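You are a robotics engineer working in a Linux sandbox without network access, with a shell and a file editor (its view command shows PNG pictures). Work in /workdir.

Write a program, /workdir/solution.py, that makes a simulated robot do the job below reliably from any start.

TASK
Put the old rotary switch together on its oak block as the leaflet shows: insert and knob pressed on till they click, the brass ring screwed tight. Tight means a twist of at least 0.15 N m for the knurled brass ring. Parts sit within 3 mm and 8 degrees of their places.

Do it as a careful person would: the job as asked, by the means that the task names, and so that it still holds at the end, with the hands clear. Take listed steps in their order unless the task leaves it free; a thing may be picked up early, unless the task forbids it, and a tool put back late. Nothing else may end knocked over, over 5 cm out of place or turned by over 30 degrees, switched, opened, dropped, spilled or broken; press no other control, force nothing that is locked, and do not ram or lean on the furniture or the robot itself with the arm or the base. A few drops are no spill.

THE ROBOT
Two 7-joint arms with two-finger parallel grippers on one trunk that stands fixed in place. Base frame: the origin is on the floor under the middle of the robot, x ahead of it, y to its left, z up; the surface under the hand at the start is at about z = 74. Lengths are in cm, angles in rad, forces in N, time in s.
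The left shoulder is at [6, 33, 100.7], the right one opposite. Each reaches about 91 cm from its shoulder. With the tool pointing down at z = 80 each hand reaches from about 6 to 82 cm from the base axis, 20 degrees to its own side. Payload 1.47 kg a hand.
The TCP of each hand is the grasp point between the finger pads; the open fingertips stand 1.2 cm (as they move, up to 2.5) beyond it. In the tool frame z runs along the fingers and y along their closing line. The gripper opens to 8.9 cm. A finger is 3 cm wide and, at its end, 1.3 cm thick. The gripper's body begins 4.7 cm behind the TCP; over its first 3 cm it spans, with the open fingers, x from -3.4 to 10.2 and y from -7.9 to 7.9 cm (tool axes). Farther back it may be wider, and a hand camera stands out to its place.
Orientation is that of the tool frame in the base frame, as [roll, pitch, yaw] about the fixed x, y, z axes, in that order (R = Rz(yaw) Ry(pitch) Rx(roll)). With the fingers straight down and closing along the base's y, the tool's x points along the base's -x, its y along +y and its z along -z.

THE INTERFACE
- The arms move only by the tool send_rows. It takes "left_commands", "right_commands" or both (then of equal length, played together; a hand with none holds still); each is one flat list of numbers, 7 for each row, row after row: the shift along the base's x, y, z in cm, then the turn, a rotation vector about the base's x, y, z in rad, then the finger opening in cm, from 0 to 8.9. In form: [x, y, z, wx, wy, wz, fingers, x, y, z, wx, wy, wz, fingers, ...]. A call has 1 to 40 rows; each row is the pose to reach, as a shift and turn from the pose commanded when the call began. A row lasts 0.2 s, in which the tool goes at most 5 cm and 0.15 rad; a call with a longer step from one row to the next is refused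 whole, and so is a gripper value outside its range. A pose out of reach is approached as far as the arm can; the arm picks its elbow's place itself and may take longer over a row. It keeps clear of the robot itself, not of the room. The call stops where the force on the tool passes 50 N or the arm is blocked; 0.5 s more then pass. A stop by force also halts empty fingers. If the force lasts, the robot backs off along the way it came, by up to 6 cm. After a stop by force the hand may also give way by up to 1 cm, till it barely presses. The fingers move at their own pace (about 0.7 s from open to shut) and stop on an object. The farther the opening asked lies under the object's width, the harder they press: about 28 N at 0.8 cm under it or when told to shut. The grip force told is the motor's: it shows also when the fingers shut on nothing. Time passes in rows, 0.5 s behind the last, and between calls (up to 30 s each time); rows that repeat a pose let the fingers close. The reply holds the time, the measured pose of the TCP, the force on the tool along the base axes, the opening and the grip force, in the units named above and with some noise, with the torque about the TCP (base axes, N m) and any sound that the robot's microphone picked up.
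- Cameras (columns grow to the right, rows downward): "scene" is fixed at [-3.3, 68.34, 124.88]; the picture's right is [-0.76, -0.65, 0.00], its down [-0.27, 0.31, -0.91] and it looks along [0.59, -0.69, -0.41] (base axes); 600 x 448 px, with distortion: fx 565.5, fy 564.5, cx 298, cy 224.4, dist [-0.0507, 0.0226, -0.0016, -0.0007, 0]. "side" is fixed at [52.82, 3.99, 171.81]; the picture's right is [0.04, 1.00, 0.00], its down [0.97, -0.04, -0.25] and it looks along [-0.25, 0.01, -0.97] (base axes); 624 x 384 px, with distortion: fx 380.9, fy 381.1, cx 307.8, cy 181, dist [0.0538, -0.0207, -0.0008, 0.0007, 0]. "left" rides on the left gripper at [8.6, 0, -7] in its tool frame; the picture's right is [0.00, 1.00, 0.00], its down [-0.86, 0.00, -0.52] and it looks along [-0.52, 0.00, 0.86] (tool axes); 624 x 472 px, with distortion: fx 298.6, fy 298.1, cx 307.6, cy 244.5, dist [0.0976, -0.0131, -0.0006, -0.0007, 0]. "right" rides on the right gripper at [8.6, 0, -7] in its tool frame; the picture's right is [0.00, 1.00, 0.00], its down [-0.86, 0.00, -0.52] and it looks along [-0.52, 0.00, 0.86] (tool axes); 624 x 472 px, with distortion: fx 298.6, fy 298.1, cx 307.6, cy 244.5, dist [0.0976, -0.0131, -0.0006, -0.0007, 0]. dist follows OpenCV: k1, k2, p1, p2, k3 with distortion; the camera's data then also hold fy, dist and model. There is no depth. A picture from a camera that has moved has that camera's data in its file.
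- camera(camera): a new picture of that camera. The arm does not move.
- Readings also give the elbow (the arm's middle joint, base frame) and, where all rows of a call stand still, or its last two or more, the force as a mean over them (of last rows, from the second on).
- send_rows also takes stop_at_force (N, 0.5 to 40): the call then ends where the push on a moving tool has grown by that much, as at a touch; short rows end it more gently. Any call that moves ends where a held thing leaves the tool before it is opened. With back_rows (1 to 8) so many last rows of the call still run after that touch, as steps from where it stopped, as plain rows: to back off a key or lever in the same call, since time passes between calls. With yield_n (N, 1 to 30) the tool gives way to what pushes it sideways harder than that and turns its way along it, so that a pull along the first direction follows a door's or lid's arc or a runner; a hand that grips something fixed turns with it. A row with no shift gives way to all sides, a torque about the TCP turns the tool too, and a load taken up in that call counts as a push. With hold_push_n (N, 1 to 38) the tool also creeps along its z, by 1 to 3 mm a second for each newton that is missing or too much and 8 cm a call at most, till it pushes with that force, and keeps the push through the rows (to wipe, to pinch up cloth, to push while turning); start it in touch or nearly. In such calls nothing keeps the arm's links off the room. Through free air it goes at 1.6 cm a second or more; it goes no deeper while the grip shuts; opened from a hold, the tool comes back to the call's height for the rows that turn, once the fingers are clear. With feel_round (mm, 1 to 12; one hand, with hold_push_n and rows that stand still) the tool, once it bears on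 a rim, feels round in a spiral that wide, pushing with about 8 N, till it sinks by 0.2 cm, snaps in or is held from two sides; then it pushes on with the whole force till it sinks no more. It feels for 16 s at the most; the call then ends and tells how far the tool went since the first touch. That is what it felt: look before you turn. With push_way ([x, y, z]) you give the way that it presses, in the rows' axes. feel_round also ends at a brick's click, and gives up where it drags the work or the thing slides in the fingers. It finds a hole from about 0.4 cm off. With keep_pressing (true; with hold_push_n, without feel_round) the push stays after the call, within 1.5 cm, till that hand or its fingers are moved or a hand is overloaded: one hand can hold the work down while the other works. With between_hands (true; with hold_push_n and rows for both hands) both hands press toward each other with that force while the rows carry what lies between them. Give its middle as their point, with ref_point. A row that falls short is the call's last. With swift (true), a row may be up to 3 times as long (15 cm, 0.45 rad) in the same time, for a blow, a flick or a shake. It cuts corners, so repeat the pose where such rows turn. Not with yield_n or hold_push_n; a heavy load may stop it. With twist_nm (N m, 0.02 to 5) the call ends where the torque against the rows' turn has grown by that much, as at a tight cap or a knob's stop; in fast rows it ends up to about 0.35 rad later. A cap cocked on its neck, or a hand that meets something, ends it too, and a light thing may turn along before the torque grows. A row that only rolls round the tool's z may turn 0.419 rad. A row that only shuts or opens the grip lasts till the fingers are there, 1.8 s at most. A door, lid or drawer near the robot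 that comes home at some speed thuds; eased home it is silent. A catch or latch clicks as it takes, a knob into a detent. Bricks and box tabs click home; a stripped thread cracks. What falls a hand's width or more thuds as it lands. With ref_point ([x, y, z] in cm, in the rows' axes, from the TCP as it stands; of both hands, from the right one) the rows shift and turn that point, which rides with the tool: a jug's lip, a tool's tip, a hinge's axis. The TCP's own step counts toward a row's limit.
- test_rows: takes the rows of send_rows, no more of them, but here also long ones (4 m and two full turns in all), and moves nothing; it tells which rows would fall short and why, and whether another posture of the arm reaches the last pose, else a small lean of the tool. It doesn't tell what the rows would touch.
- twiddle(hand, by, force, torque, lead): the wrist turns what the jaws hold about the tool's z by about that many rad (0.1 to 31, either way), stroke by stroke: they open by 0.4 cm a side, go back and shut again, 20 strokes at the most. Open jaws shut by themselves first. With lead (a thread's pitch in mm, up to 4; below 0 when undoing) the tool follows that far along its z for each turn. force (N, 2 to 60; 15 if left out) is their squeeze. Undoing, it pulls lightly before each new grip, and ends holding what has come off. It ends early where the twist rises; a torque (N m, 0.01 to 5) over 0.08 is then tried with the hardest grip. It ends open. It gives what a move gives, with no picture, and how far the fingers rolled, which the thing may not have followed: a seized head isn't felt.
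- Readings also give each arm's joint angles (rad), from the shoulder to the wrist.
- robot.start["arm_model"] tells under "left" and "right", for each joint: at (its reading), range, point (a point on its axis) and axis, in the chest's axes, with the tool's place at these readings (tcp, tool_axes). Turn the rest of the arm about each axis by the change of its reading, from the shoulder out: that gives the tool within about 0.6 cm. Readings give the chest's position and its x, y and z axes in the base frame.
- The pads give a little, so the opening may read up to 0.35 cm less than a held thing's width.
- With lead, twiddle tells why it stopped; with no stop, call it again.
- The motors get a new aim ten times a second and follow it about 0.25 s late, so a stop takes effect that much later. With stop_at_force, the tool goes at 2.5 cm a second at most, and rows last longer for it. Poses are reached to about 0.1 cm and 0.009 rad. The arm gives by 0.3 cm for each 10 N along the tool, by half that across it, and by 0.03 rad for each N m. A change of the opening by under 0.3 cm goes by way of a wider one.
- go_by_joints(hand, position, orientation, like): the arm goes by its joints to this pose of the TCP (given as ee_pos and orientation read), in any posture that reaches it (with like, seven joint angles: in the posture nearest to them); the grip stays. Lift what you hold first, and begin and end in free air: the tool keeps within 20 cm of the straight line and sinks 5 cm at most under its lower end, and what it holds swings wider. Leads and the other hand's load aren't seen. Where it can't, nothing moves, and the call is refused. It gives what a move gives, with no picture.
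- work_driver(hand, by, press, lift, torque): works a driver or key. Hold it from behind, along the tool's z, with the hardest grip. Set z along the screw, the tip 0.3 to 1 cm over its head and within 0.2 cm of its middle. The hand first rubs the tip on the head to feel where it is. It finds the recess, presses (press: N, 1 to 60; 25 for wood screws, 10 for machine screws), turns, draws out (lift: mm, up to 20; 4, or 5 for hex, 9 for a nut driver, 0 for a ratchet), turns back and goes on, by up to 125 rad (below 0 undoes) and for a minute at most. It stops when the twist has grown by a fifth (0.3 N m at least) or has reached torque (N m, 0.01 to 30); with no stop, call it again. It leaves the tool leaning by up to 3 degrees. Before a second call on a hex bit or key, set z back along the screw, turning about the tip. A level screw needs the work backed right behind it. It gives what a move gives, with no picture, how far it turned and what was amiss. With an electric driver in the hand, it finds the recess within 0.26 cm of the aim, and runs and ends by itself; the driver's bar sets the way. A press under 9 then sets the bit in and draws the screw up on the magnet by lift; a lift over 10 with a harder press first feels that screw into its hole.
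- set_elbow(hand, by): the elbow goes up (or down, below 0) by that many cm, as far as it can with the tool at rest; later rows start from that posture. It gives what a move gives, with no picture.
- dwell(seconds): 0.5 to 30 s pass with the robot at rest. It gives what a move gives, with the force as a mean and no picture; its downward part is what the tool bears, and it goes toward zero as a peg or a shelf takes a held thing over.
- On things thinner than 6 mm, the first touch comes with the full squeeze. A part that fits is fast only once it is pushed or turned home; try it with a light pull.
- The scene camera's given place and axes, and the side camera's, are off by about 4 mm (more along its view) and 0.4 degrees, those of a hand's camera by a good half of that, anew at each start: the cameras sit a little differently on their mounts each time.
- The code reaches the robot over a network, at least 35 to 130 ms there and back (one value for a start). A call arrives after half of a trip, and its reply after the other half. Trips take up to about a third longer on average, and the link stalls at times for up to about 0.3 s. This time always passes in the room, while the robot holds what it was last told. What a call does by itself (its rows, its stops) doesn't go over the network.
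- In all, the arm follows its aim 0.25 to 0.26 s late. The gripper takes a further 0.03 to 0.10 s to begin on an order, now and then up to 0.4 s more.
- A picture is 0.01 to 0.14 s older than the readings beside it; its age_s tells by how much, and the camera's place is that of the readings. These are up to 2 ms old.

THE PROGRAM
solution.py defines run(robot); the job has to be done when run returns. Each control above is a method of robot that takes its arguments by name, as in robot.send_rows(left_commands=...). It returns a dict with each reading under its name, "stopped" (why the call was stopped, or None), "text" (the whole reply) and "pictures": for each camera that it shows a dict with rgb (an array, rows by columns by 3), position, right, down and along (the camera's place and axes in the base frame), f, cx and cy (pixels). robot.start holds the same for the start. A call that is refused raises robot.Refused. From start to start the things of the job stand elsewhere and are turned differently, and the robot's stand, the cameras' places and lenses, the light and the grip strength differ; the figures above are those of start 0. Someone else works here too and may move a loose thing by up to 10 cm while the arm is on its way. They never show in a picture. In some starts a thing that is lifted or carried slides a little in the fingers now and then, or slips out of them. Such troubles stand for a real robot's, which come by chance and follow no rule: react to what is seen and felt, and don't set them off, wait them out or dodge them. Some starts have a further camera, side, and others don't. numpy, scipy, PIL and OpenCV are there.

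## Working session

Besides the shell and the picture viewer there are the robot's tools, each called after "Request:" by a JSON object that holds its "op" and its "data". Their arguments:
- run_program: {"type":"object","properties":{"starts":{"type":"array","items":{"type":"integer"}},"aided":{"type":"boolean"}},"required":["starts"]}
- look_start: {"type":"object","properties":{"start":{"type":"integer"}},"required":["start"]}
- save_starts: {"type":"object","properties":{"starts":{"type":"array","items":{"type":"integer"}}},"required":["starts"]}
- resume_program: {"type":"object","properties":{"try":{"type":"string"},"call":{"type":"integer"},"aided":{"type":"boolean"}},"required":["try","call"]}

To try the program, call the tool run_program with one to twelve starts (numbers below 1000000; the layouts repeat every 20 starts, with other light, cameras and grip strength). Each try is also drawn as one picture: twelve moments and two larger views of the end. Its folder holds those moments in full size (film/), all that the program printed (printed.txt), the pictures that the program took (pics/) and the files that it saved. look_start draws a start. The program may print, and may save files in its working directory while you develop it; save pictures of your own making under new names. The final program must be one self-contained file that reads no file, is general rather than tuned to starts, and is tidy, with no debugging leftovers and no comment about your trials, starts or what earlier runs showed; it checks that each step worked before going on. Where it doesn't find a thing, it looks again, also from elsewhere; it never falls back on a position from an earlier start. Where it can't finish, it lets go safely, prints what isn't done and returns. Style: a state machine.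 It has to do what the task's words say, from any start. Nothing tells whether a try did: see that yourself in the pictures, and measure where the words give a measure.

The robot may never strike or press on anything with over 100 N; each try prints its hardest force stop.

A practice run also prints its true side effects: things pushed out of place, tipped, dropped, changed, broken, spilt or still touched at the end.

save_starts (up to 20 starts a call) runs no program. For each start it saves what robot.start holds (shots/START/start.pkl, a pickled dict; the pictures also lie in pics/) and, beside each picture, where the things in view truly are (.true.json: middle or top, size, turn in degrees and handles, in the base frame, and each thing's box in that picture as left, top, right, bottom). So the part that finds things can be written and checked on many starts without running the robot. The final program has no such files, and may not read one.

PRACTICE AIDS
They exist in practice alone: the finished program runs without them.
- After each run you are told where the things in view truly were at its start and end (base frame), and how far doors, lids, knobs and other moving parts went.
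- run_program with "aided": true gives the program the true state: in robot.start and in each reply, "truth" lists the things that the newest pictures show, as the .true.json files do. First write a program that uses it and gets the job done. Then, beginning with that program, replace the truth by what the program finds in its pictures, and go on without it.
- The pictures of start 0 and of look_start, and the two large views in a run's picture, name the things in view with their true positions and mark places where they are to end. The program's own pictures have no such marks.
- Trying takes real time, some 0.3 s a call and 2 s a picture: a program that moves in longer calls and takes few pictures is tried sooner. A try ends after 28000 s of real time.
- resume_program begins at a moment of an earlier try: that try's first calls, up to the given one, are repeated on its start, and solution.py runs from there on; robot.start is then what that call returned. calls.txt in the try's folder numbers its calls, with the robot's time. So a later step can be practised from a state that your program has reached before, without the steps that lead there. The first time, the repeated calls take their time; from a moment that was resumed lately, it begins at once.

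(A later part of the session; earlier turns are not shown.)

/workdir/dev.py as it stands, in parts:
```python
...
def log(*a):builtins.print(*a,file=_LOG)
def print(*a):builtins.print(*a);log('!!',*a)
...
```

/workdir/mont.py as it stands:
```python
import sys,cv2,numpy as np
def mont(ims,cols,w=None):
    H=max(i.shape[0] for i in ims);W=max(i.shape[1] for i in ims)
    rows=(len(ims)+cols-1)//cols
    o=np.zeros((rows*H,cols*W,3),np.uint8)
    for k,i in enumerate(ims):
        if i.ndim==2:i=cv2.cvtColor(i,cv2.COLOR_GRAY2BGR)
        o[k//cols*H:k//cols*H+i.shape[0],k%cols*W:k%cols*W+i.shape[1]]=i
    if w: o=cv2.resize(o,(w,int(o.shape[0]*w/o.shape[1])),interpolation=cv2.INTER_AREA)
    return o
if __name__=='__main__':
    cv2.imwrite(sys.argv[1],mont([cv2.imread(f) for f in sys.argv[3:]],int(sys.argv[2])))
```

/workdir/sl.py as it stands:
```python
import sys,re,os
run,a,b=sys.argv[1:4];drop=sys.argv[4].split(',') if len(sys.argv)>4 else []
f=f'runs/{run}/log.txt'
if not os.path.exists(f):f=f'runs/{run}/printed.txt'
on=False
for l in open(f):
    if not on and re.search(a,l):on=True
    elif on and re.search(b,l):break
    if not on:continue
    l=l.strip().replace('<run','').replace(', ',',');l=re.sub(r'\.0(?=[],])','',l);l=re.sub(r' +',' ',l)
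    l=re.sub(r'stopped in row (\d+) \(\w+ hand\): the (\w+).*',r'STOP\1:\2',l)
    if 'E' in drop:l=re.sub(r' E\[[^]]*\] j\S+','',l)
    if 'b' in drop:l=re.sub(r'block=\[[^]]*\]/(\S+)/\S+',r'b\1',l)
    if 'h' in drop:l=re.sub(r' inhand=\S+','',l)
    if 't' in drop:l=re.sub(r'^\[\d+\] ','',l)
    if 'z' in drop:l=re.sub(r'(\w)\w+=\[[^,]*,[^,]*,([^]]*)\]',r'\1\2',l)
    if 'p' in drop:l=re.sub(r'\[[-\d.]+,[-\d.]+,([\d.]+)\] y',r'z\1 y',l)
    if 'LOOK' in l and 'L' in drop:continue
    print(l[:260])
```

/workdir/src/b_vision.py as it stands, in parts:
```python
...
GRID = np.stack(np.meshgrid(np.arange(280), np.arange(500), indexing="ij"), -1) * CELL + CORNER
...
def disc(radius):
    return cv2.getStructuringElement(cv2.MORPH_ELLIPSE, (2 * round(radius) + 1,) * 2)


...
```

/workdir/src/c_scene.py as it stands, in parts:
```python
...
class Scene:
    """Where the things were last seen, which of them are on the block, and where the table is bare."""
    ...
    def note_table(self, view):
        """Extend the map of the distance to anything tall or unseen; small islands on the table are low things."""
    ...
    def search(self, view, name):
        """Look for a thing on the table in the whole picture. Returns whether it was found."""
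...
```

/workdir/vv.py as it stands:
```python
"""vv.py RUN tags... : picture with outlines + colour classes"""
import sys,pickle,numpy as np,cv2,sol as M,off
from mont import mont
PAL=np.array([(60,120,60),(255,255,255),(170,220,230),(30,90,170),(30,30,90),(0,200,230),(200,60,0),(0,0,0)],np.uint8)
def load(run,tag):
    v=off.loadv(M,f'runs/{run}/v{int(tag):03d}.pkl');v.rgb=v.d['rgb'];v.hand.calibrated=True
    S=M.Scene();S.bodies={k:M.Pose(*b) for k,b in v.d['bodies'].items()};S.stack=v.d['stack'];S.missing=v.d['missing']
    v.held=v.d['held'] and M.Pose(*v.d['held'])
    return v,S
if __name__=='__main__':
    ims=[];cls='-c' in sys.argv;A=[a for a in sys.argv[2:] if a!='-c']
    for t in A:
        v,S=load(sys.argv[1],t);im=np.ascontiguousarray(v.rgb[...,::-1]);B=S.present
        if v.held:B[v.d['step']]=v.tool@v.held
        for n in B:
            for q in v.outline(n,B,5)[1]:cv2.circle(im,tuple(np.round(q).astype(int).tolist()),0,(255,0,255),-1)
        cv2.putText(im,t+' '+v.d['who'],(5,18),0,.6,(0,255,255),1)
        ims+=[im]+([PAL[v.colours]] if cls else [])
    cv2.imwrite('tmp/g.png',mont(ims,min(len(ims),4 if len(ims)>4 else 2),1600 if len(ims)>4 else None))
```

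```bash
cd /workdir; python sl.py 033_start8 'DROP' 'ZZZ' t,b | cut -c1-190 | head -40; echo; python sl.py 033_start0 'DROP' 'ZZZ' t,b | grep -B9 -m1 blocked | cut -c1-190
```

```text
DROP insert over 0.08
l swing<travel [38.37,2.99,86.08] y178 F[-0.5,-1.1,-0.3] Tz-0.03 o4.55 g28 E[11,29,130] j0.7 b52 insert=[38.2,3,83.3]/122/1 inhand=[-0.24,0,2.77]
l swing<travel [38.57,-7.81,85.96] y104 F[0.5,-1.1,-0.5] Tz0.04 o4.55 g28 E[15,24,128] j-0.4 b52 insert=[38.5,-7.7,83.1]/48/3 inhand=[-0.26,0.05,2.85]
l swing<travel [38.72,-18.63,85.96] y33 F[-0.8,-0.8,-1.5] Tz0.01 o4.55 g28 E[18,16,122] j-1.6 b52 insert=[38.8,-18.6,83]/-24/4 inhand=[-0.31,-0.02,2.95]
l grip<_align [38.72,-18.62,85.96] y33 F[0.3,-0.5,0.1] Tz-0.01 o7.47 g0 E[18,16,122] j-1.6 b52 insert=[38,-18.9,75.8]/-28/12
l _align<<module> [38.72,-18.62,85.95] y33 F[-0.4,-1.3,-0.5] Tz-0.01 o7.47 g0 E[18,16,122] j-1.6 b52 insert=[38,-18.9,75.8]/-28/12
!! insert: dropped on purpose
== RECOVER insert clicks 0 turns 0.00
l grip<back_off [38.72,-18.62,85.95] y33 F[0,-0.5,0.1] Tz0.0 o8.87 g0 E[18,16,122] j-1.6 b52 insert=[38,-18.9,75.8]/-28/12
l move<rise [38.69,-18.67,87.04] y33 F[0.2,0.4,0.8] Tz-0.02 o8.87 g0 E[17,16,123] j-1.6 b52 insert=[38,-18.9,75.8]/-28/12
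== LOCATE insert clicks 0 turns 0.00
l swing<travel [36.14,-7.07,90.57] y55 F[0.1,0.3,-0.3] Tz-0.01 o8.87 g0 E[12,25,129] j-1.3 b52 insert=[38,-18.9,75.8]/-28/12
l swing<travel [33.65,4.44,94.21] y80 F[0.4,-0.7,0.8] Tz-0.03 o8.87 g0 E[5,34,130] j-1.0 b52 insert=[38,-18.9,75.8]/-28/12
l swing<travel [31.03,15.94,97.8] y110 F[0.2,0.1,0.1] Tz0.02 o8.87 g0 E[-5,40,128] j-0.6 b52 insert=[38,-18.9,75.8]/-28/12
l swing<travel [28.52,27.51,101.37] y148 F[-0.5,-0.8,-0.1] Tz0.01 o8.87 g0 E[-13,38,123] j-0.3 b52 insert=[38,-18.9,75.8]/-28/12
l swing<travel [25.98,39.04,104.96] y-163 F[-0.3,-0.2,-0.5] Tz-0.01 o8.87 g0 E[-14,27,122] j0.0 b52 insert=[38,-18.9,75.8]/-28/12
r swing<travel [25.59,-31.08,104.91] y-133 F[0.7,0.4,0] Tz0.01 o8.9 g0 E[-15,-35,121] j-0.7 b52 insert=[38,-18.9,75.8]/-28/12
r swing<travel [25.72,-29.35,104.91] y-118 F[0.4,0.3,-0.7] Tz-0.01 o8.9 g0 E[-15,-37,121] j-0.9 b52 insert=[38,-18.9,75.8]/-28/12 | the right forearm leant on something,up to 17 N stops so f
!! insert: stopped (right hand): the arm was blocked (forearm on something outside); the commanded pose is now the measured one
== RECOVER insert clicks 0 turns 0.00
r grip<back_off [25.72,-29.35,104.9] y-118 F[-0.8,0.1,0] Tz-0.01 o8.9 g0 E[-15,-37,121] j-0.9 b52 insert=[38,-18.9,75.8]/-28/12 | the right forearm leant on something,up to 14 N stops so far
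== LOCATE insert clicks 0 turns 0.00
r swing<travel [25.82,-29.42,104.93] y-117 F[-0.3,0.2,-0.3] Tz-0.02 o8.9 g0 E[-16,-36,121] j-0.9 b52 insert=[38,-18.9,75.8]/-28/12 | the right forearm leant on something,up to 50 N hardest p
!! insert: stopped (right hand): the arm was blocked (forearm on something outside); the commanded pose is now the measured one
== RECOVER insert clicks 0 turns 0.00
r grip<back_off [25.82,-29.42,104.93] y-117 F[0.7,0.5,-0.8] Tz0.01 o8.9 g0 E[-16,-36,121] j-0.9 b52 insert=[38,-18.9,75.8]/-28/12 | hardest press of base,trunk or arm so far: 47 N stops so f
== LOCATE insert clicks 0 turns 0.00
r swing<travel [25.87,-28.32,104.95] y-108 F[-0.4,0.4,-0.4] Tz0.02 o8.9 g0 E[-15,-38,121] j-1.0 b52 insert=[38,-18.9,75.8]/-28/12 | the right forearm leant on something,up to 21 N hardest pr
!! insert: stopped (right hand): the arm was blocked (forearm on something outside); the commanded pose is now the measured one
== RECOVER insert clicks 0 turns 0.00
r grip<back_off [25.86,-28.32,104.94] y-108 F[0,-0.5,-0.1] Tz0.04 o8.9 g0 E[-15,-38,121] j-1.0 b52 insert=[38,-18.9,75.8]/-28/12 | the right forearm leant on something,up to 13 N hardest pre
== LOCATE insert clicks 0 turns 0.00
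r swing<travel [25.96,-28.49,104.92] y-106 F[-0.6,-0.6,0.7] Tz-0.02 o8.9 g0 E[-15,-36,121] j-1.1 b52 insert=[38,-18.9,75.8]/-28/12 | the right forearm leant on something,up to 50 N hardest p
!! insert: stopped (right hand): the arm was blocked (forearm on something outside); the commanded pose is now the measured one
== RECOVER insert clicks 0 turns 0.00
r grip<back_off [25.95,-28.48,104.92] y-106 F[-0.6,0.1,0.3] Tz-0.03 o8.9 g0 E[-15,-36,121] j-1.1 b52 insert=[38,-18.9,75.8]/-28/12 | hardest press of base,trunk or arm so far: 50 N stops so 
== LOCATE insert clicks 0 turns 0.00
r swing<travel [25.99,-27.25,104.94] y-97 F[-0.4,0.1,0.1] Tz-0.01 o8.9 g0 E[-15,-36,121] j-1.2 b52 insert=[38,-18.9,75.8]/-28/12 | the right forearm leant on something,up to 25 N hardest pre
!! insert: stopped (right hand): the arm was blocked (forearm on something outside); the commanded pose is now the measured one
== RECOVER insert clicks 0 turns 0.00

r swing<travel [44.87,-18.34,104.84] y-28 F[0.6,0.2,0.4] Tz-0.01 o8.9 g0 E[5,-34,131] j-2.3 b-89 insert=[41.3,-15.7,74]/71/0
LOOK v042 find<locate
r swing<travel [45.87,-24.19,104.86] y-124 F[0.4,0,-0.2] Tz-0.02 o8.9 g0 E[4,-33,131] j-0.8 b-89 insert=[41.3,-15.7,74]/71/0
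r swing<travel [46.82,-29.98,104.91] y141 F[-0.1,-0.1,-0.4] Tz0.01 o8.9 g0 E[4,-33,130] j0.7 b-89 insert=[41.3,-15.7,74]/71/0
r swing<travel [47.86,-35.72,104.91] y46 F[0.8,0.2,0.3] Tz-0.02 o8.9 g0 E[5,-33,130] j2.3 b-89 insert=[41.3,-15.7,74]/71/0
LOOK v043 find<locate
r grip<look_round [47.88,-35.71,104.9] y46 F[0.1,0.3,-0.2] Tz0.01 o8.9 g0 E[5,-33,130] j2.3 b-89 insert=[41.3,-15.7,74]/71/0
r swing<travel [38.92,-30.81,98.93] y67 F[0.3,-0.2,1.4] Tz-0.03 o8.9 g0 E[-2,-33,129] j2.1 b-89 insert=[41.3,-15.7,74]/71/0
r swing<travel [30.06,-25.82,92.99] y93 F[0.5,-0.2,-0.9] Tz0.02 o8.9 g0 E[-7,-40,127] j2.1 b-89 insert=[41.3,-15.7,74]/71/0
r swing<travel [25.29,-22.57,89.98] y111 F[0.8,-0.1,0.4] Tz-0.03 o8.9 g0 E[-7,-44,125] j2.1 b-89 insert=[41.3,-15.7,74]/71/0 | the right forearm leant on something,up to 63 N stops so far: 1Traceback (most recent call last):
  File "/workdir/sl.py", line 19, in <module>
    print(l[:260])
    ~~~~~^^^^^^^^^
BrokenPipeError: [Errno 32] Broken pipe
```

```bash
cd /workdir && for s in 1 3 9 10 12 15 16 17 18 19; do echo "=== $s"; python sl.py 033_start$s 'DROP' 'ZZZ' t,b,E | grep -E "DROP|SEE search_any|!!|back_off|== (GRASP|REGRIP|SET)" | cut -c1-190 | head -8; done 2>/dev/null
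```

```text
=== 1
DROP insert free 0.51
!! insert: dropped on purpose
r grip<back_off [41.68,-14.46,82.33] y-127 F[-0.2,-0.4,0.1] Tz0.0 o8.86 g0 b-29 insert=[42.2,-12.4,74]/150/0
SEE search_anyhow insert False []
SEE search_anyhow insert False []
SEE search_anyhow insert False []
SEE search_anyhow insert False []
SEE search_anyhow insert False []
=== 3
DROP insert over 0.22
!! insert: dropped on purpose
l grip<back_off [45.96,-5.08,86.23] y39 F[0,0.1,0.1] Tz0.0 o8.88 g0 b-14 insert=[46.9,0.1,72]/-162/138
SEE search_anyhow insert False [0.43,0.4,0.27]
SEE search_anyhow insert False [0.23,0.21,0.2]
SEE search_anyhow insert False [0.38,0.27,0.2]
SEE search_anyhow insert False [0.2,0.16]
SEE search_anyhow insert False [0.5,0.44,0.39]
=== 9
DROP insert over 0.46
!! insert: dropped on purpose
l grip<back_off [55.86,5.81,86.02] y134 F[-0.3,0.6,0] Tz0.0 o8.89 g0 b-139 insert=[56.5,4.7,75.7]/21/21
SEE search_anyhow insert True [0.83,0.44,0.38] <[56.46,5.5,78.28] -14.0> err=[-0.04,0.8,2.58]/-35
== GRASP insert clicks 0 turns 0.00
== REGRIP insert clicks 0 turns 0.00
== SET_DOWN insert clicks 0 turns 0.00
SEE search_anyhow insert False []
=== 10
DROP insert free 1.08
!! insert: dropped on purpose
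r grip<back_off [49.53,-20.23,85.95] y-136 F[0.2,0.1,0.5] Tz-0.02 o8.89 g0 b163 insert=[47.4,-21.9,74]/47/90
SEE search_anyhow insert False []
SEE search_anyhow insert False [0.27,0.23,0.2]
SEE search_anyhow insert False [0.4]
SEE search_anyhow insert False [0.3,0.28,0.25]
SEE search_anyhow insert False []
=== 12
DROP insert free 1.17
!! insert: it found no way there; nothing moved
== GRASP cover clicks 1 turns 0.00
DROP cover free 0.54
!! cover: dropped on purpose
r grip<back_off [36.11,0.94,84.14] y-144 F[1.1,-0.6,0.5] Tz0.02 o8.86 g0 b60 cover=[45.5,8.9,74]/67/180
SEE search_anyhow cover False []
SEE search_anyhow cover False [0.5]
=== 15
DROP insert free 0.64
!! insert: dropped on purpose
l grip<back_off [47.35,-10.91,84.64] y132 F[-0.1,0.1,-0.3] Tz0.02 o8.88 g0 b-145 insert=[49.7,-13.3,74]/-128/0
SEE search_anyhow insert False []
SEE search_anyhow insert False []
SEE search_anyhow insert False [0.38]
SEE search_anyhow insert False [0.32]
SEE search_anyhow insert False [0.28,0.23]
=== 16
DROP insert over -0.06
!! insert: dropped on purpose
r grip<back_off [32.22,6.48,85.32] y-54 F[-0.6,0.6,-0.3] Tz0.03 o8.88 g0 b-99 insert=[21.2,-1.2,4.6]/-54/90
SEE search_anyhow insert False [0.04]
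SEE search_anyhow insert False []
SEE search_anyhow insert False []
SEE search_anyhow insert False []
SEE search_anyhow insert False [0.04,0.04]
=== 17
DROP insert free 0.62
!! insert: dropped on purpose
r grip<back_off [36.2,-0.81,84.68] y-162 F[0.6,0.4,-0.1] Tz0.01 o8.88 g0 b-26 insert=[45.7,1.5,72.1]/108/124
SEE search_anyhow insert False []
SEE search_anyhow insert False [0.23]
SEE search_anyhow insert False []
SEE search_anyhow insert False [0.15]
SEE search_anyhow insert False [0.34]
=== 18
DROP insert over 0.04
!! insert: dropped on purpose
l grip<back_off [41.83,-17.74,86.99] y154 F[0.1,0,-0.5] Tz-0.03 o8.86 g0 b73 insert=[35,-15.9,74]/-151/90
SEE search_anyhow insert False [0.35]
SEE search_anyhow insert False []
SEE search_anyhow insert False []
SEE search_anyhow insert False [0.04]
SEE search_anyhow insert False [0.49,0.37]
=== 19
DROP insert free 0.9
!! insert: it found no way there; nothing moved
== GRASP cover clicks 1 turns 0.00
DROP cover free 0.82
!! cover: dropped on purpose
r grip<back_off [49.64,-23.2,85.18] y163 F[0.4,-0.5,0.5] Tz0.04 o8.87 g0 b-84 cover=[54.9,-24.8,74]/27/0
SEE search_anyhow cover False []
SEE search_anyhow cover False []
```

View /workdir/runs/033_start8/film.png

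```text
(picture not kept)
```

```bash
cd /workdir && grep -h "leant" runs/033_start*/log.txt -H | grep swing | sed -E 's/F\[.*E\[/E[/; s/block=.*\|//; s/runs.033_//; s/log.txt//' | cut -c1-170 | awk -F/ '{c[$1]++; if(c[$1]<=4)print}'; python - <<'E'
import glob,re,ast,numpy as np
# elbow extremes that went without a touch
for s in range(20):
    P=[]
    for f in glob.glob(f'/workdir/runs/0*_start{s}/log.txt'):
        for l in open(f):
            m=re.search(r'\] ([lr]) .* E(\[[^]]*\])',l)
            if m and 'leant' not in l and 'hardest' not in l:P.append([m[1]=='l']+ast.literal_eval(m[2]))
    if P:
        P=np.array(P);r=P[P[:,0]==0];l=P[P[:,0]==1];print(s,'right minx',r[r[:,1].argmin(),1:],'miny',r[r[:,2].argmin(),1:],'left minx',l[l[:,1].argmin(),1:],'maxy',l[l[:,2].argmax(),1:])
E
```

```text
start0/:  [253] r swing<travel [25.29, -22.57, 89.98] y111 E[-7, -44, 125] j2.1  the right forearm leant on something, up to 63 N stops so far: 1 stopped (right hand): th
start0/:  [257] r swing<travel [25.23, -22.45, 90.05] y116 E[-8, -43, 125] j1.9  the right forearm leant on something, up to 68 N hardest press of base, trunk or arm so f
start0/:  [260] r swing<travel [25.17, -21.86, 90.75] y131 E[-9, -43, 124] j1.6  the right forearm leant on something, up to 58 N hardest press of base, trunk or arm so f
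start0/:  [263] r swing<travel [25.25, -21.51, 91.31] y139 E[-10, -44, 124] j1.5  the right forearm leant on something, up to 18 N hardest press of base, trunk or arm so 
start1/:  [1895] r swing<travel [22.03, -25.46, 104.8] y-105 E[-16, -41, 119] j-0.9  the right forearm leant on something, up to 42 N stops so far: 1 stopped (right hand)
start1/:  [1898] r swing<travel [23.12, -22.4, 105.06] y-87 E[-13, -43, 121] j-1.1  the right forearm leant on something, up to 34 N stops so far: 2 stopped (right hand):
start1/:  [1900] r swing<travel [23.32, -21.94, 105.11] y-84 E[-13, -42, 122] j-1.2  the right forearm leant on something, up to 26 N stops so far: 3 stopped (right hand)
start1/:  [1903] r swing<travel [24.33, -16.89, 105.19] y-58 E[-8, -44, 125] j-1.4  the right forearm leant on something, up to 41 N stops so far: 4 stopped (right hand):
start15/:  [255] r swing<travel [25.14, -22.35, 89.7] y111 E[-7, -43, 125] j2.1  the right forearm leant on something, up to 66 N stops so far: 1 stopped (right hand): th
start15/:  [259] r swing<travel [26.97, -19.42, 92.27] y162 E[-10, -43, 124] j1.0  the right forearm leant on something, up to 62 N hardest press of base, trunk or arm so
start15/:  [488] r swing<travel [25.15, -22.68, 89.75] y110 E[-8, -43, 125] j2.1  the right forearm leant on something, up to 54 N hardest press of base, trunk or arm so 
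start15/:  [492] r swing<travel [26.95, -19.72, 92.32] y162 E[-10, -43, 124] j1.0  the right forearm leant on something, up to 64 N hardest press of base, trunk or arm so
start18/:  [1024] r swing<travel [23.44, -24.4, 104.81] y-81 E[-15, -41, 121] j-1.3  the right forearm leant on something, up to 31 N stops so far: 1 stopped (right hand)
start18/:  [1026] r swing<travel [23.45, -22.56, 104.86] y-67 E[-13, -43, 121] j-1.5  the right forearm leant on something, up to 28 N stops so far: 2 stopped (right hand
start18/:  [1029] r swing<travel [23.58, -22.46, 104.87] y-65 E[-14, -42, 121] j-1.5  the right forearm leant on something, up to 47 N hardest press of base, trunk or arm
start18/:  [1032] r swing<travel [23.43, -20.56, 104.87] y-50 E[-13, -42, 122] j-1.7  the right forearm leant on something, up to 31 N hardest press of base, trunk or arm
start8/:  [81] r swing<travel [25.72, -29.35, 104.91] y-118 E[-15, -37, 121] j-0.9  the right forearm leant on something, up to 17 N stops so far: 1 stopped (right hand):
start8/:  [83] r swing<travel [25.82, -29.42, 104.93] y-117 E[-16, -36, 121] j-0.9  the right forearm leant on something, up to 50 N hardest press of base, trunk or arm s
start8/:  [86] r swing<travel [25.87, -28.32, 104.95] y-108 E[-15, -38, 121] j-1.0  the right forearm leant on something, up to 21 N hardest press of base, trunk or arm s
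start8/:  [88] r swing<travel [25.96, -28.49, 104.92] y-106 E[-15, -36, 121] j-1.1  the right forearm leant on something, up to 50 N hardest press of base, trunk or arm s
0 right minx [-14 -27 122] miny [ -5 -44 126] left minx [-15  36 122] maxy [ -9  42 125]
1 right minx [-17 -41 119] miny [ -8 -44 125] left minx [-20  31 115] maxy [ -8  56 115]
2 right minx [-14 -27 122] miny [ -3 -35 129] left minx [-14  27 122] maxy [ -8  38 127]
3 right minx [-15 -36 122] miny [-10 -42 124] left minx [-15  36 122] maxy [ 18  50 122]
4 right minx [-14 -27 122] miny [ -2 -35 129] left minx [-15  27 122] maxy [ -2  36 129]
5 right minx [-15 -34 121] miny [-10 -41 125] left minx [-14  27 122] maxy [ -7  39 127]
6 right minx [-14 -27 122] miny [ -7 -37 127] left minx [-14  27 122] maxy [ -3  38 129]
7 right minx [-14 -28 122] miny [ -5 -35 129] left minx [-14  27 122] maxy [ -1  35 130]
8 right minx [-15 -35 121] miny [ -5 -36 128] left minx [-14  27 122] maxy [ -7  41 126]
9 right minx [-15 -36 122] miny [ -9 -42 125] left minx [-17  40 118] maxy [ -6  50 122]
10 right minx [-15 -28 122] miny [ -9 -42 125] left minx [-17  41 119] maxy [ -6  50 122]
11 right minx [-14 -28 122] miny [ 10 -34 130] left minx [-14  28 122] maxy [ -4  39 128]
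12 right minx [-15 -39 121] miny [ -7 -45 125] left minx [-17  41 118] maxy [ -7  50 122]
13 right minx [-14 -27 122] miny [ -4 -38 128] left minx [-14  27 122] maxy [ -6  36 128]
14 right minx [-14 -27 122] miny [  1 -37 130] left minx [-14  27 122] maxy [ -3  37 129]
15 right minx [-15 -37 122] miny [ -7 -43 125] left minx [-15  37 121] maxy [-10  43 124]
16 right minx [-19 -33 117] miny [-10 -47 121] left minx [-17  41 119] maxy [ -7  50 122]
17 right minx [-15 -28 122] miny [-10 -41 125] left minx [-17  41 119] maxy [ -7  50 122]
18 right minx [-17 -36 120] miny [ -4 -42 127] left minx [-15  36 121] maxy [ -8  56 114]
19 right minx [-16 -34 121] miny [ -3 -49 124] left minx [-16  41 119] maxy [ -6  50 122]
```

```bash
cd /workdir && python - <<'E'
import vv,glob,numpy as np,sol as M
for s in range(20):
    r=sorted(glob.glob(f'runs/03[23]_start{s}'))[-1][5:]
    S=M.Scene();o=[];fy=None
    for t in range(4):
        v,_=vv.load(r,t);S.note_table(v)
        import cv2
        b=cv2.morphologyEx(S.bare.astype(np.uint8),cv2.MORPH_OPEN,M.disc(8))>0
        o.append((M.GRID[b][:,1].min(),M.GRID[b][:,1].max()))
        for x in v.d['truth']:
            if 'fuse cover' in x['name']:fy=x['centre'][:2]
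    print(s,fy,np.array(o).tolist(),'x',M.GRID[b][:,0].min())
E
python sl.py 033_start1 'DROP' 'ZZZ' t,b,E | grep -E "LOOK|SEE|FIT" | head -30 | cut -c1-150
```

```text
0 [35.0, 56.0] [[-35.5, 58.75], [-53.25, 58.75], [-53.25, 58.75], [-53.25, 58.75]] x 22.0
1 [35.0, 56.0] [[-39.5, 58.75], [-52.75, 58.75], [-52.75, 58.75], [-53.25, 58.75]] x 21.5
2 [45.0, 46.0] [[-44.75, 58.75], [-61.75, 58.75], [-61.75, 58.75], [-66.0, 58.75]] x 14.0
3 [40.0, 56.0] [[-0.25, 58.75], [-52.75, 58.75], [-52.75, 58.75], [-52.75, 58.75]] x 26.75
4 [40.0, 41.0] [[-52.0, 46.25], [-66.0, 46.25], [-66.0, 58.75], [-66.0, 58.75]] x 26.75
5 [35.0, 46.0] [[-54.25, 58.75], [-63.0, 58.75], [-63.0, 58.75], [-63.0, 58.75]] x 21.5
6 [40.0, 41.0] [[-42.0, 56.5], [-66.0, 56.5], [-66.0, 58.75], [-66.0, 58.75]] x 26.5
7 [40.0, 46.0] [[-39.5, 49.25], [-62.75, 49.25], [-62.75, 58.75], [-62.75, 58.75]] x 26.75
8 [40.0, 61.0] [[-37.75, 58.75], [-47.75, 58.75], [-47.75, 58.75], [-48.0, 58.75]] x 26.75
9 [40.0, 51.0] [[-22.75, 58.75], [-57.75, 58.75], [-57.75, 58.75], [-58.0, 58.75]] x 26.75
10 [40.0, 51.0] [[-44.0, 51.75], [-57.5, 51.75], [-57.5, 58.75], [-58.0, 58.75]] x 26.75
11 [40.0, 41.0] [[-64.25, 45.75], [-66.0, 45.75], [-66.0, 58.75], [-66.0, 58.75]] x 26.75
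12 [45.0, 46.0] [[-50.25, 56.5], [-63.5, 56.5], [-63.5, 56.5], [-66.0, 56.5]] x 14.0
13 [40.0, 56.0] [[-36.75, 58.75], [-52.25, 58.75], [-52.25, 58.75], [-52.5, 58.75]] x 26.5
14 [35.0, 41.0] [[-42.75, 54.0], [-66.0, 54.0], [-66.0, 58.75], [-66.0, 58.75]] x 21.75
15 [35.0, 56.0] [[-21.75, 58.75], [-52.75, 58.75], [-52.75, 58.75], [-52.75, 58.75]] x 22.0
16 [35.0, 46.0] [[-24.0, 58.5], [-62.75, 58.5], [-62.75, 58.75], [-63.0, 58.75]] x 21.75
17 [45.0, 46.0] [[-53.0, 58.0], [-62.75, 58.0], [-62.75, 58.0], [-66.0, 58.0]] x 14.0
18 [35.0, 56.0] [[-26.0, 58.75], [-53.5, 58.75], [-53.5, 58.75], [-53.5, 58.75]] x 21.75
19 [40.0, 46.0] [[-25.5, 51.25], [-63.25, 51.25], [-63.25, 58.75], [-63.25, 58.75]] x 27.0
LOOK v203 find<locate
LOOK v204 look_round<find
LOOK v205 look_round<find
LOOK v206 look_round<find
LOOK v207 look_round<find
FIT search_anyhow insert 0.55 <[41.86,-11.81,72.59] -122.0>
FIT search_anyhow insert 0.97 <[42.22,-12.35,75.66] 104.3>
FIT search_anyhow insert 0.67 <[41.91,-11.93,74.03] -30.9>
FIT search_anyhow insert 0.48 <[40.49,-12.03,72.73] 37.6>
FIT search_anyhow insert 0.47 <[41.77,-11.27,71.76] -29.9>
FIT search_anyhow insert 0.86 <[42.56,-12.65,75.44] 20.2>
SEE search_anyhow insert False []
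LOOK v208 look_round<find
LOOK v209 look_round<find
LOOK v210 look_round<find
LOOK v211 look_round<find
FIT search_anyhow insert 0.97 <[42.26,-12.37,75.63] 180.0>
FIT search_anyhow insert 0.49 <[41.41,-12.81,72.36] 159.2>
FIT search_anyhow insert 0.53 <[41.45,-12.24,73.41] 112.8>
FIT search_anyhow insert 0.47 <[40.39,-12.29,72.32] 163.8>
FIT search_anyhow insert 0.45 <[42.43,-12.63,71.35] 149.5>
FIT search_anyhow insert 0.5 <[42.11,-12.2,74.42] 14.9>
SEE search_anyhow insert False []
LOOK v212 find<locate
LOOK v213 look_round<find
LOOK v214 look_round<find
LOOK v215 look_round<find
LOOK v216 look_round<find
FIT search_anyhow insert 0.51 <[41.69,-11.49,72.68] 159.7>
FIT search_anyhow insert 0.96 <[42.23,-12.36,75.67] 84.3>Traceback (most recent call last):
  File "/workdir/sl.py", line 19, in <module>
    print(l[:260])
    ~~~~~^^^^^^^^^
BrokenPipeError: [Errno 32] Broken pipe
```

```bash
cd /workdir && wc -l src/*.py && cat src/a_geometry.py && cat build.sh mk.sh
```

```text
  224 src/a_geometry.py
  289 src/b_vision.py
  183 src/c_scene.py
  192 src/d_hand.py
  518 src/e_job.py
 1406 total
"""Put the rotary switch together on its oak block: insert, cover, screw ring and wing knob.

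Things are found in the hand cameras' pictures by their colours and then measured by fitting their outlines.
A state machine fetches one part after the other, seats it, and checks it by sound, force and sight.
Lengths are in cm, angles in rad, forces in N and torques in N m.
"""
import re
from collections import Counter, namedtuple
from enum import Enum, auto

import cv2
import numpy as np
from scipy.ndimage import gaussian_filter1d
from scipy.optimize import least_squares
from scipy.spatial import ConvexHull
from scipy.spatial.transform import Rotation

TABLE = 74.0
UP = np.array([0.0, 0.0, 1.0])
DOWN = np.diag([-1.0, 1.0, -1.0])


# ---------------------------------------------------------------- poses

def rot(vector):
    return cv2.Rodrigues(np.asarray(vector, float))[0]


def rotvec(matrix):
    return Rotation.from_matrix(matrix).as_rotvec()


def wrap(angle, period=2 * np.pi):
    return (angle + period / 2) % period - period / 2


class Pose:
    def __init__(self, p=(0, 0, 0), R=np.eye(3)):
        self.p, self.R = np.array(p, float), np.array(R, float)

    def __matmul__(self, other):
        return Pose(self.p + self.R @ other.p, self.R @ other.R)

    def __call__(self, points):
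        return np.asarray(points) @ self.R.T + self.p

    def inverse(self):
        return Pose(-self.R.T @ self.p, self.R.T)

    def shifted(self, by):
        return Pose(self.p + by, self.R)

    def at_height(self, z):
        return Pose([*self.p[:2], z], self.R)

    @property
    def yaw(self):
        return float(np.arctan2(-self.R[0, 1], self.R[1, 1]))

    @property
    def tilt(self):
        return float(np.arccos(np.clip(self.R[2, 2], -1, 1)))

    @property
    def lean(self):
        return float(np.arcsin(np.clip(self.R[2, 0], -1, 1)))


def upright(p, yaw=0.0):
    return Pose(p, rot(UP * yaw))


def pointing_down(p, yaw, lean=0.0):
    """A tool pose; at yaw 0 the camera is on the robot's side, and a positive lean raises it."""
    return Pose(p, rot(UP * yaw) @ rot([0, lean, 0]) @ DOWN)


# ---------------------------------------------------------------- shapes

# Hues as (log red/green, log green/blue), counted from the table's own hue.
HUES = {"table": (0, 0), "white": (0.10, -0.04), "cream": (0.15, 0.09), "oak": (0.40, 0.28), "brown": (0.36, 0.04),
        "brass": (0.29, 0.47), "blue": (-0.4, -0.6)}
COLOUR = {name: index for index, name in enumerate([*HUES, "unknown"])}


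def lathe(profile, x=0.0, facets=48):
    a = np.arange(facets) * 2 * np.pi / facets
    return np.vstack([np.c_[x + r * np.cos(a), r * np.sin(a), np.full(facets, z)] for r, z in profile])


def box(xs, ys, zs):
    return np.array([[x, y, z] for x in xs for y in ys for z in zs], float)


class Piece:
    """A convex piece of a thing, or the flat mouth of a hole. Only traced pieces have an exact outline."""

    def __init__(self, points, colour="unknown", traced=True, solid=True):
        self.points, self.colour, self.traced, self.solid = points, COLOUR[colour], traced, solid
        self.planes = np.unique(ConvexHull(points).equations.round(6), axis=0) if solid else None

    def distance(self, points):
        return (points @ self.planes[:, :3].T + self.planes[:, 3]).max(1)

    def hides(self, eye, points):
        a = self.planes[:, :3] @ eye + self.planes[:, 3] + 0.012
        b = (points - eye) @ self.planes[:, :3].T
        t = -a / np.where(abs(b) < 1e-9, 1e-9, b)
        return np.where(b < 0, t, 0).max(1) < np.minimum(np.where(b >= 0, t, 1).min(1), 0.995)


def hole(radius, z, x=0.0):
    return Piece(lathe([(radius, z)], x, 32), solid=False)


def block_shape():
    """The origin lies under the switch's axis, and x runs toward the cable's end."""
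    body = np.vstack([box((-3.4, 11.8), (-2.77, 2.77), (0.13, 1.87)), box((-3.27, 11.67), (-2.9, 2.9), (0.13, 1.87)),
                      box((-3.27, 11.67), (-2.77, 2.77), (0, 2.0))])
    pin = [(0.19, 2.0), (0.19, 2.8), (0.15, 2.98), (0.06, 3.1)]
    return [Piece(body, "oak"), hole(0.49, 2.0), Piece(box((3.9, 12.0), (-0.5, 0.5), (2.0, 3.0)), "white", False),
            *(Piece(lathe(pin, x, 12), "brass") for x in (-1.5, 1.5))]


def insert_shape():
    blade = np.vstack([box((-0.35, 0.35), (-0.14, 0.14), (3.62, 4.7)), box((-0.23, 0.23), (-0.04, 0.04), (4.89,))])
    return [Piece(lathe([(2.25, 0), (2.3, 0.05), (2.3, 1.53), (2.25, 1.58)]), "white"),
            hole(0.228, 1.58, -1.51), hole(0.228, 1.58, 1.51), Piece(lathe([(1.1, 1.58), (1.1, 2.3)]), "white", False),
            Piece(lathe([(0.69, 2.3), (0.69, 3.62)]), "brass"), Piece(blade, "white")]


def cover_shape():
    dome = [(1.5 + 1.13 * np.cos(t), 1.42 + 1.28 * np.sin(t)) for t in np.linspace(0, np.pi / 2, 7)]
    return [Piece(lathe([(2.7, 0)] + dome), "brown"), hole(0.748, 2.7)]


def ring_shape():
    return [Piece(lathe([(1.24, 0), (1.297, 0.06), (1.297, 0.84), (1.24, 0.9)]), "brass"), hole(0.728, 0.9)]


def knob_shape():
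    side = [(1.42, 0.6, 0.08), (2.0, 1.3, 0.08), (2.0, 2.09, -0.08), (1.6, 2.49, -0.08)]
    wing = [box((-x, x), (-0.42, 0.42), (z,)) for x, z, _ in side]
    wing += [box((0.08 - x, x - 0.08), (-0.5, 0.5), (z + inward,)) for x, z, inward in side]
    return [Piece(lathe([(1.09, 0), (1.09, 0.58), (0.7, 1.0)]), "cream"), Piece(np.vstack(wing), "cream")]


SHAPES = {"block": block_shape(), "insert": insert_shape(), "cover": cover_shape(), "ring": ring_shape(),
          "knob": knob_shape()}
CLOUDS = {name: np.vstack([piece.points for piece in pieces if piece.solid]) for name, pieces in SHAPES.items()}
RING_TURNED_OVER = Pose([0, 0, 0.9], DOWN)

# Grip width; the heights over the part's foot of the fingertips, and between which its sides can be held; the foot's
# height over the table where it meets the switch, where it comes to rest, and where it ends; whether it is keyed,
# so that it fits two ways only and clicks.
Part = namedtuple("Part", "width tip waist entry rest seat keyed")
PARTS = {"insert": Part(4.6, 0.35, (0.2, 1.4), 3.1, 2.0, 2.0, True),
         "cover": Part(5.3, 0.35, (0.1, 1.1), 6.9, 2.0, 2.0, False),
         "ring": Part(2.55, 0.2, (0.08, 0.82), 6.9, 5.3, 4.7, False),
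         "knob": Part(1.0, 1.0, (1.4, 2.0), 6.9, 5.7, 5.7, True)}


def fingertip(opening):
    """How far the fingertips stand beyond the TCP."""
    return np.sqrt(5.5 ** 2 - (opening / 2 - 0.9) ** 2) - 3.0


def finger_shape(opening):
    pieces, tip, inner = [], fingertip(opening), opening / 2
    for s in (-1, 1):
        pad = box((-1.6, 1.6), (s * (inner - 0.08), s * (inner + 1.5)), (tip - 5.5, tip + 0.1))
        link = np.vstack([box((-2, 2), (s * inner, s * (inner + 3.4)), (tip - 6, tip - 4.4)),
                          box((-2, 2), (s * 1.0, s * 6.0), (-6,))])
        pieces += [Piece(pad, traced=False), Piece(link, traced=False)]
    return pieces


def hand_balls(opening):
    """Balls (x, y, z, radius) that enclose the gripper, its camera and the wrist."""
    y, tip = opening / 2, fingertip(opening)
    half = [(*centre, 0.2) for centre in box(np.linspace(-1.3, 1.3, 4), (y + 0.2, y + 1.1), tip - np.r_[0.2, 1.2, 2.4])]
    half += [(0, y + 1.3, -2.8, 1.9), (0, 7, -6.2, 2.1), (0, 2.2, -7.5, 3.4), (0, 1.8, -12, 3.8)]
    middle = [(9, 0, -7.9, 2.3), (5.5, 0, -10.5, 1.3), (-4.4, 0, -9.7, 2.2), (0, 0, -17, 4.2), (0, 0, -23, 5.5)]
    return np.vstack([half, np.multiply(half, (1, -1, 1, 1)), middle])


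def reach_down(opening, lean):
    """How far the leaning hand reaches below its TCP."""
    x, _, z, radius = hand_balls(opening).T
    return (np.multiply.outer(np.cos(lean), z) - np.multiply.outer(np.sin(lean), x) + radius).max(-1)


def regrips(name, body):
    """Ways to take a part that lies anyhow and to set it down better by leaning the hand, the best first.

    Each is a tool pose, the part's width there, and the lean to end with. A part on its head goes onto its side first.
    """
    targets = [0.0] if body.tilt < 2.4 else [-np.pi / 2, np.pi / 2]
    lean, aside, bite, target = (grid.ravel() for grid in np.meshgrid(
        np.linspace(-0.7, 1.1, 19), (-0.9, -0.5, -0.2, 0, 0.2, 0.5, 0.9), (0.3, 0.5, 0.9), targets))
    ways = []
    for yaw in np.arange(0, 2 * np.pi, 0.1):
        local = upright([0, 0, TABLE], yaw).inverse() @ body
        closing, cloud = abs(local.R[1]), local(CLOUDS[name])
        skew = np.arccos(min(1, closing.max() if name == "knob" else max(closing[2], np.hypot(*closing[:2]))))
        if skew > 0.45:
            continue
        width, ends = np.ptp(cloud[:, 1]), local(np.outer(PARTS[name].waist, UP))
        grip = ends[(np.c_[np.sin(lean), np.cos(lean)] @ ends[:, ::2].T).argmax(1)]
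        depth = fingertip(width) - bite
        turn = wrap(target - np.arctan2(local.R[0, 2], local.R[2, 2])) * (closing[2] < 0.7)
        final = np.clip(lean + turn, -0.7, 1.15)
        raised = np.c_[-np.sin(final - lean), np.cos(final - lean)]
        tcp = np.c_[grip[:, 0] + aside * np.cos(lean) + depth * np.sin(lean),
                    np.full(len(lean), cloud[:, 1].min() + width / 2),
                    grip[:, 2] - aside * np.sin(lean) + depth * np.cos(lean)]
        hanging = (raised * tcp[:, ::2]).sum(1) - (raised @ cloud[:, ::2].T).min(1)
        fall = np.maximum(reach_down(width, final) + 0.1 - hanging, 0)
        left = abs(np.arccos(np.clip(raised @ local.R[::2, 2], -1, 1)) - abs(target))
        cost = 3 * left + 1.5 * fall + 2 * skew - 0.6 * bite + 0.2 * (abs(aside) + lean ** 2 + final ** 2)
        free = tcp[:, 2] - reach_down(width, lean) > 0.1
        ways += [(*row, yaw, width) for row in np.c_[cost, tcp, lean, final][free]]
    for _, x, y, z, first, last, yaw, width in sorted(ways):
        yield upright([0, 0, TABLE], yaw) @ pointing_down([x, y, z], 0, first), width, last
#!/bin/bash
cat src/[a-e]_*.py > sol.py
#!/bin/bash
cd /workdir; ./build.sh; cat sol.py dev.py $@ > solution.py; python -m py_compile solution.py
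```

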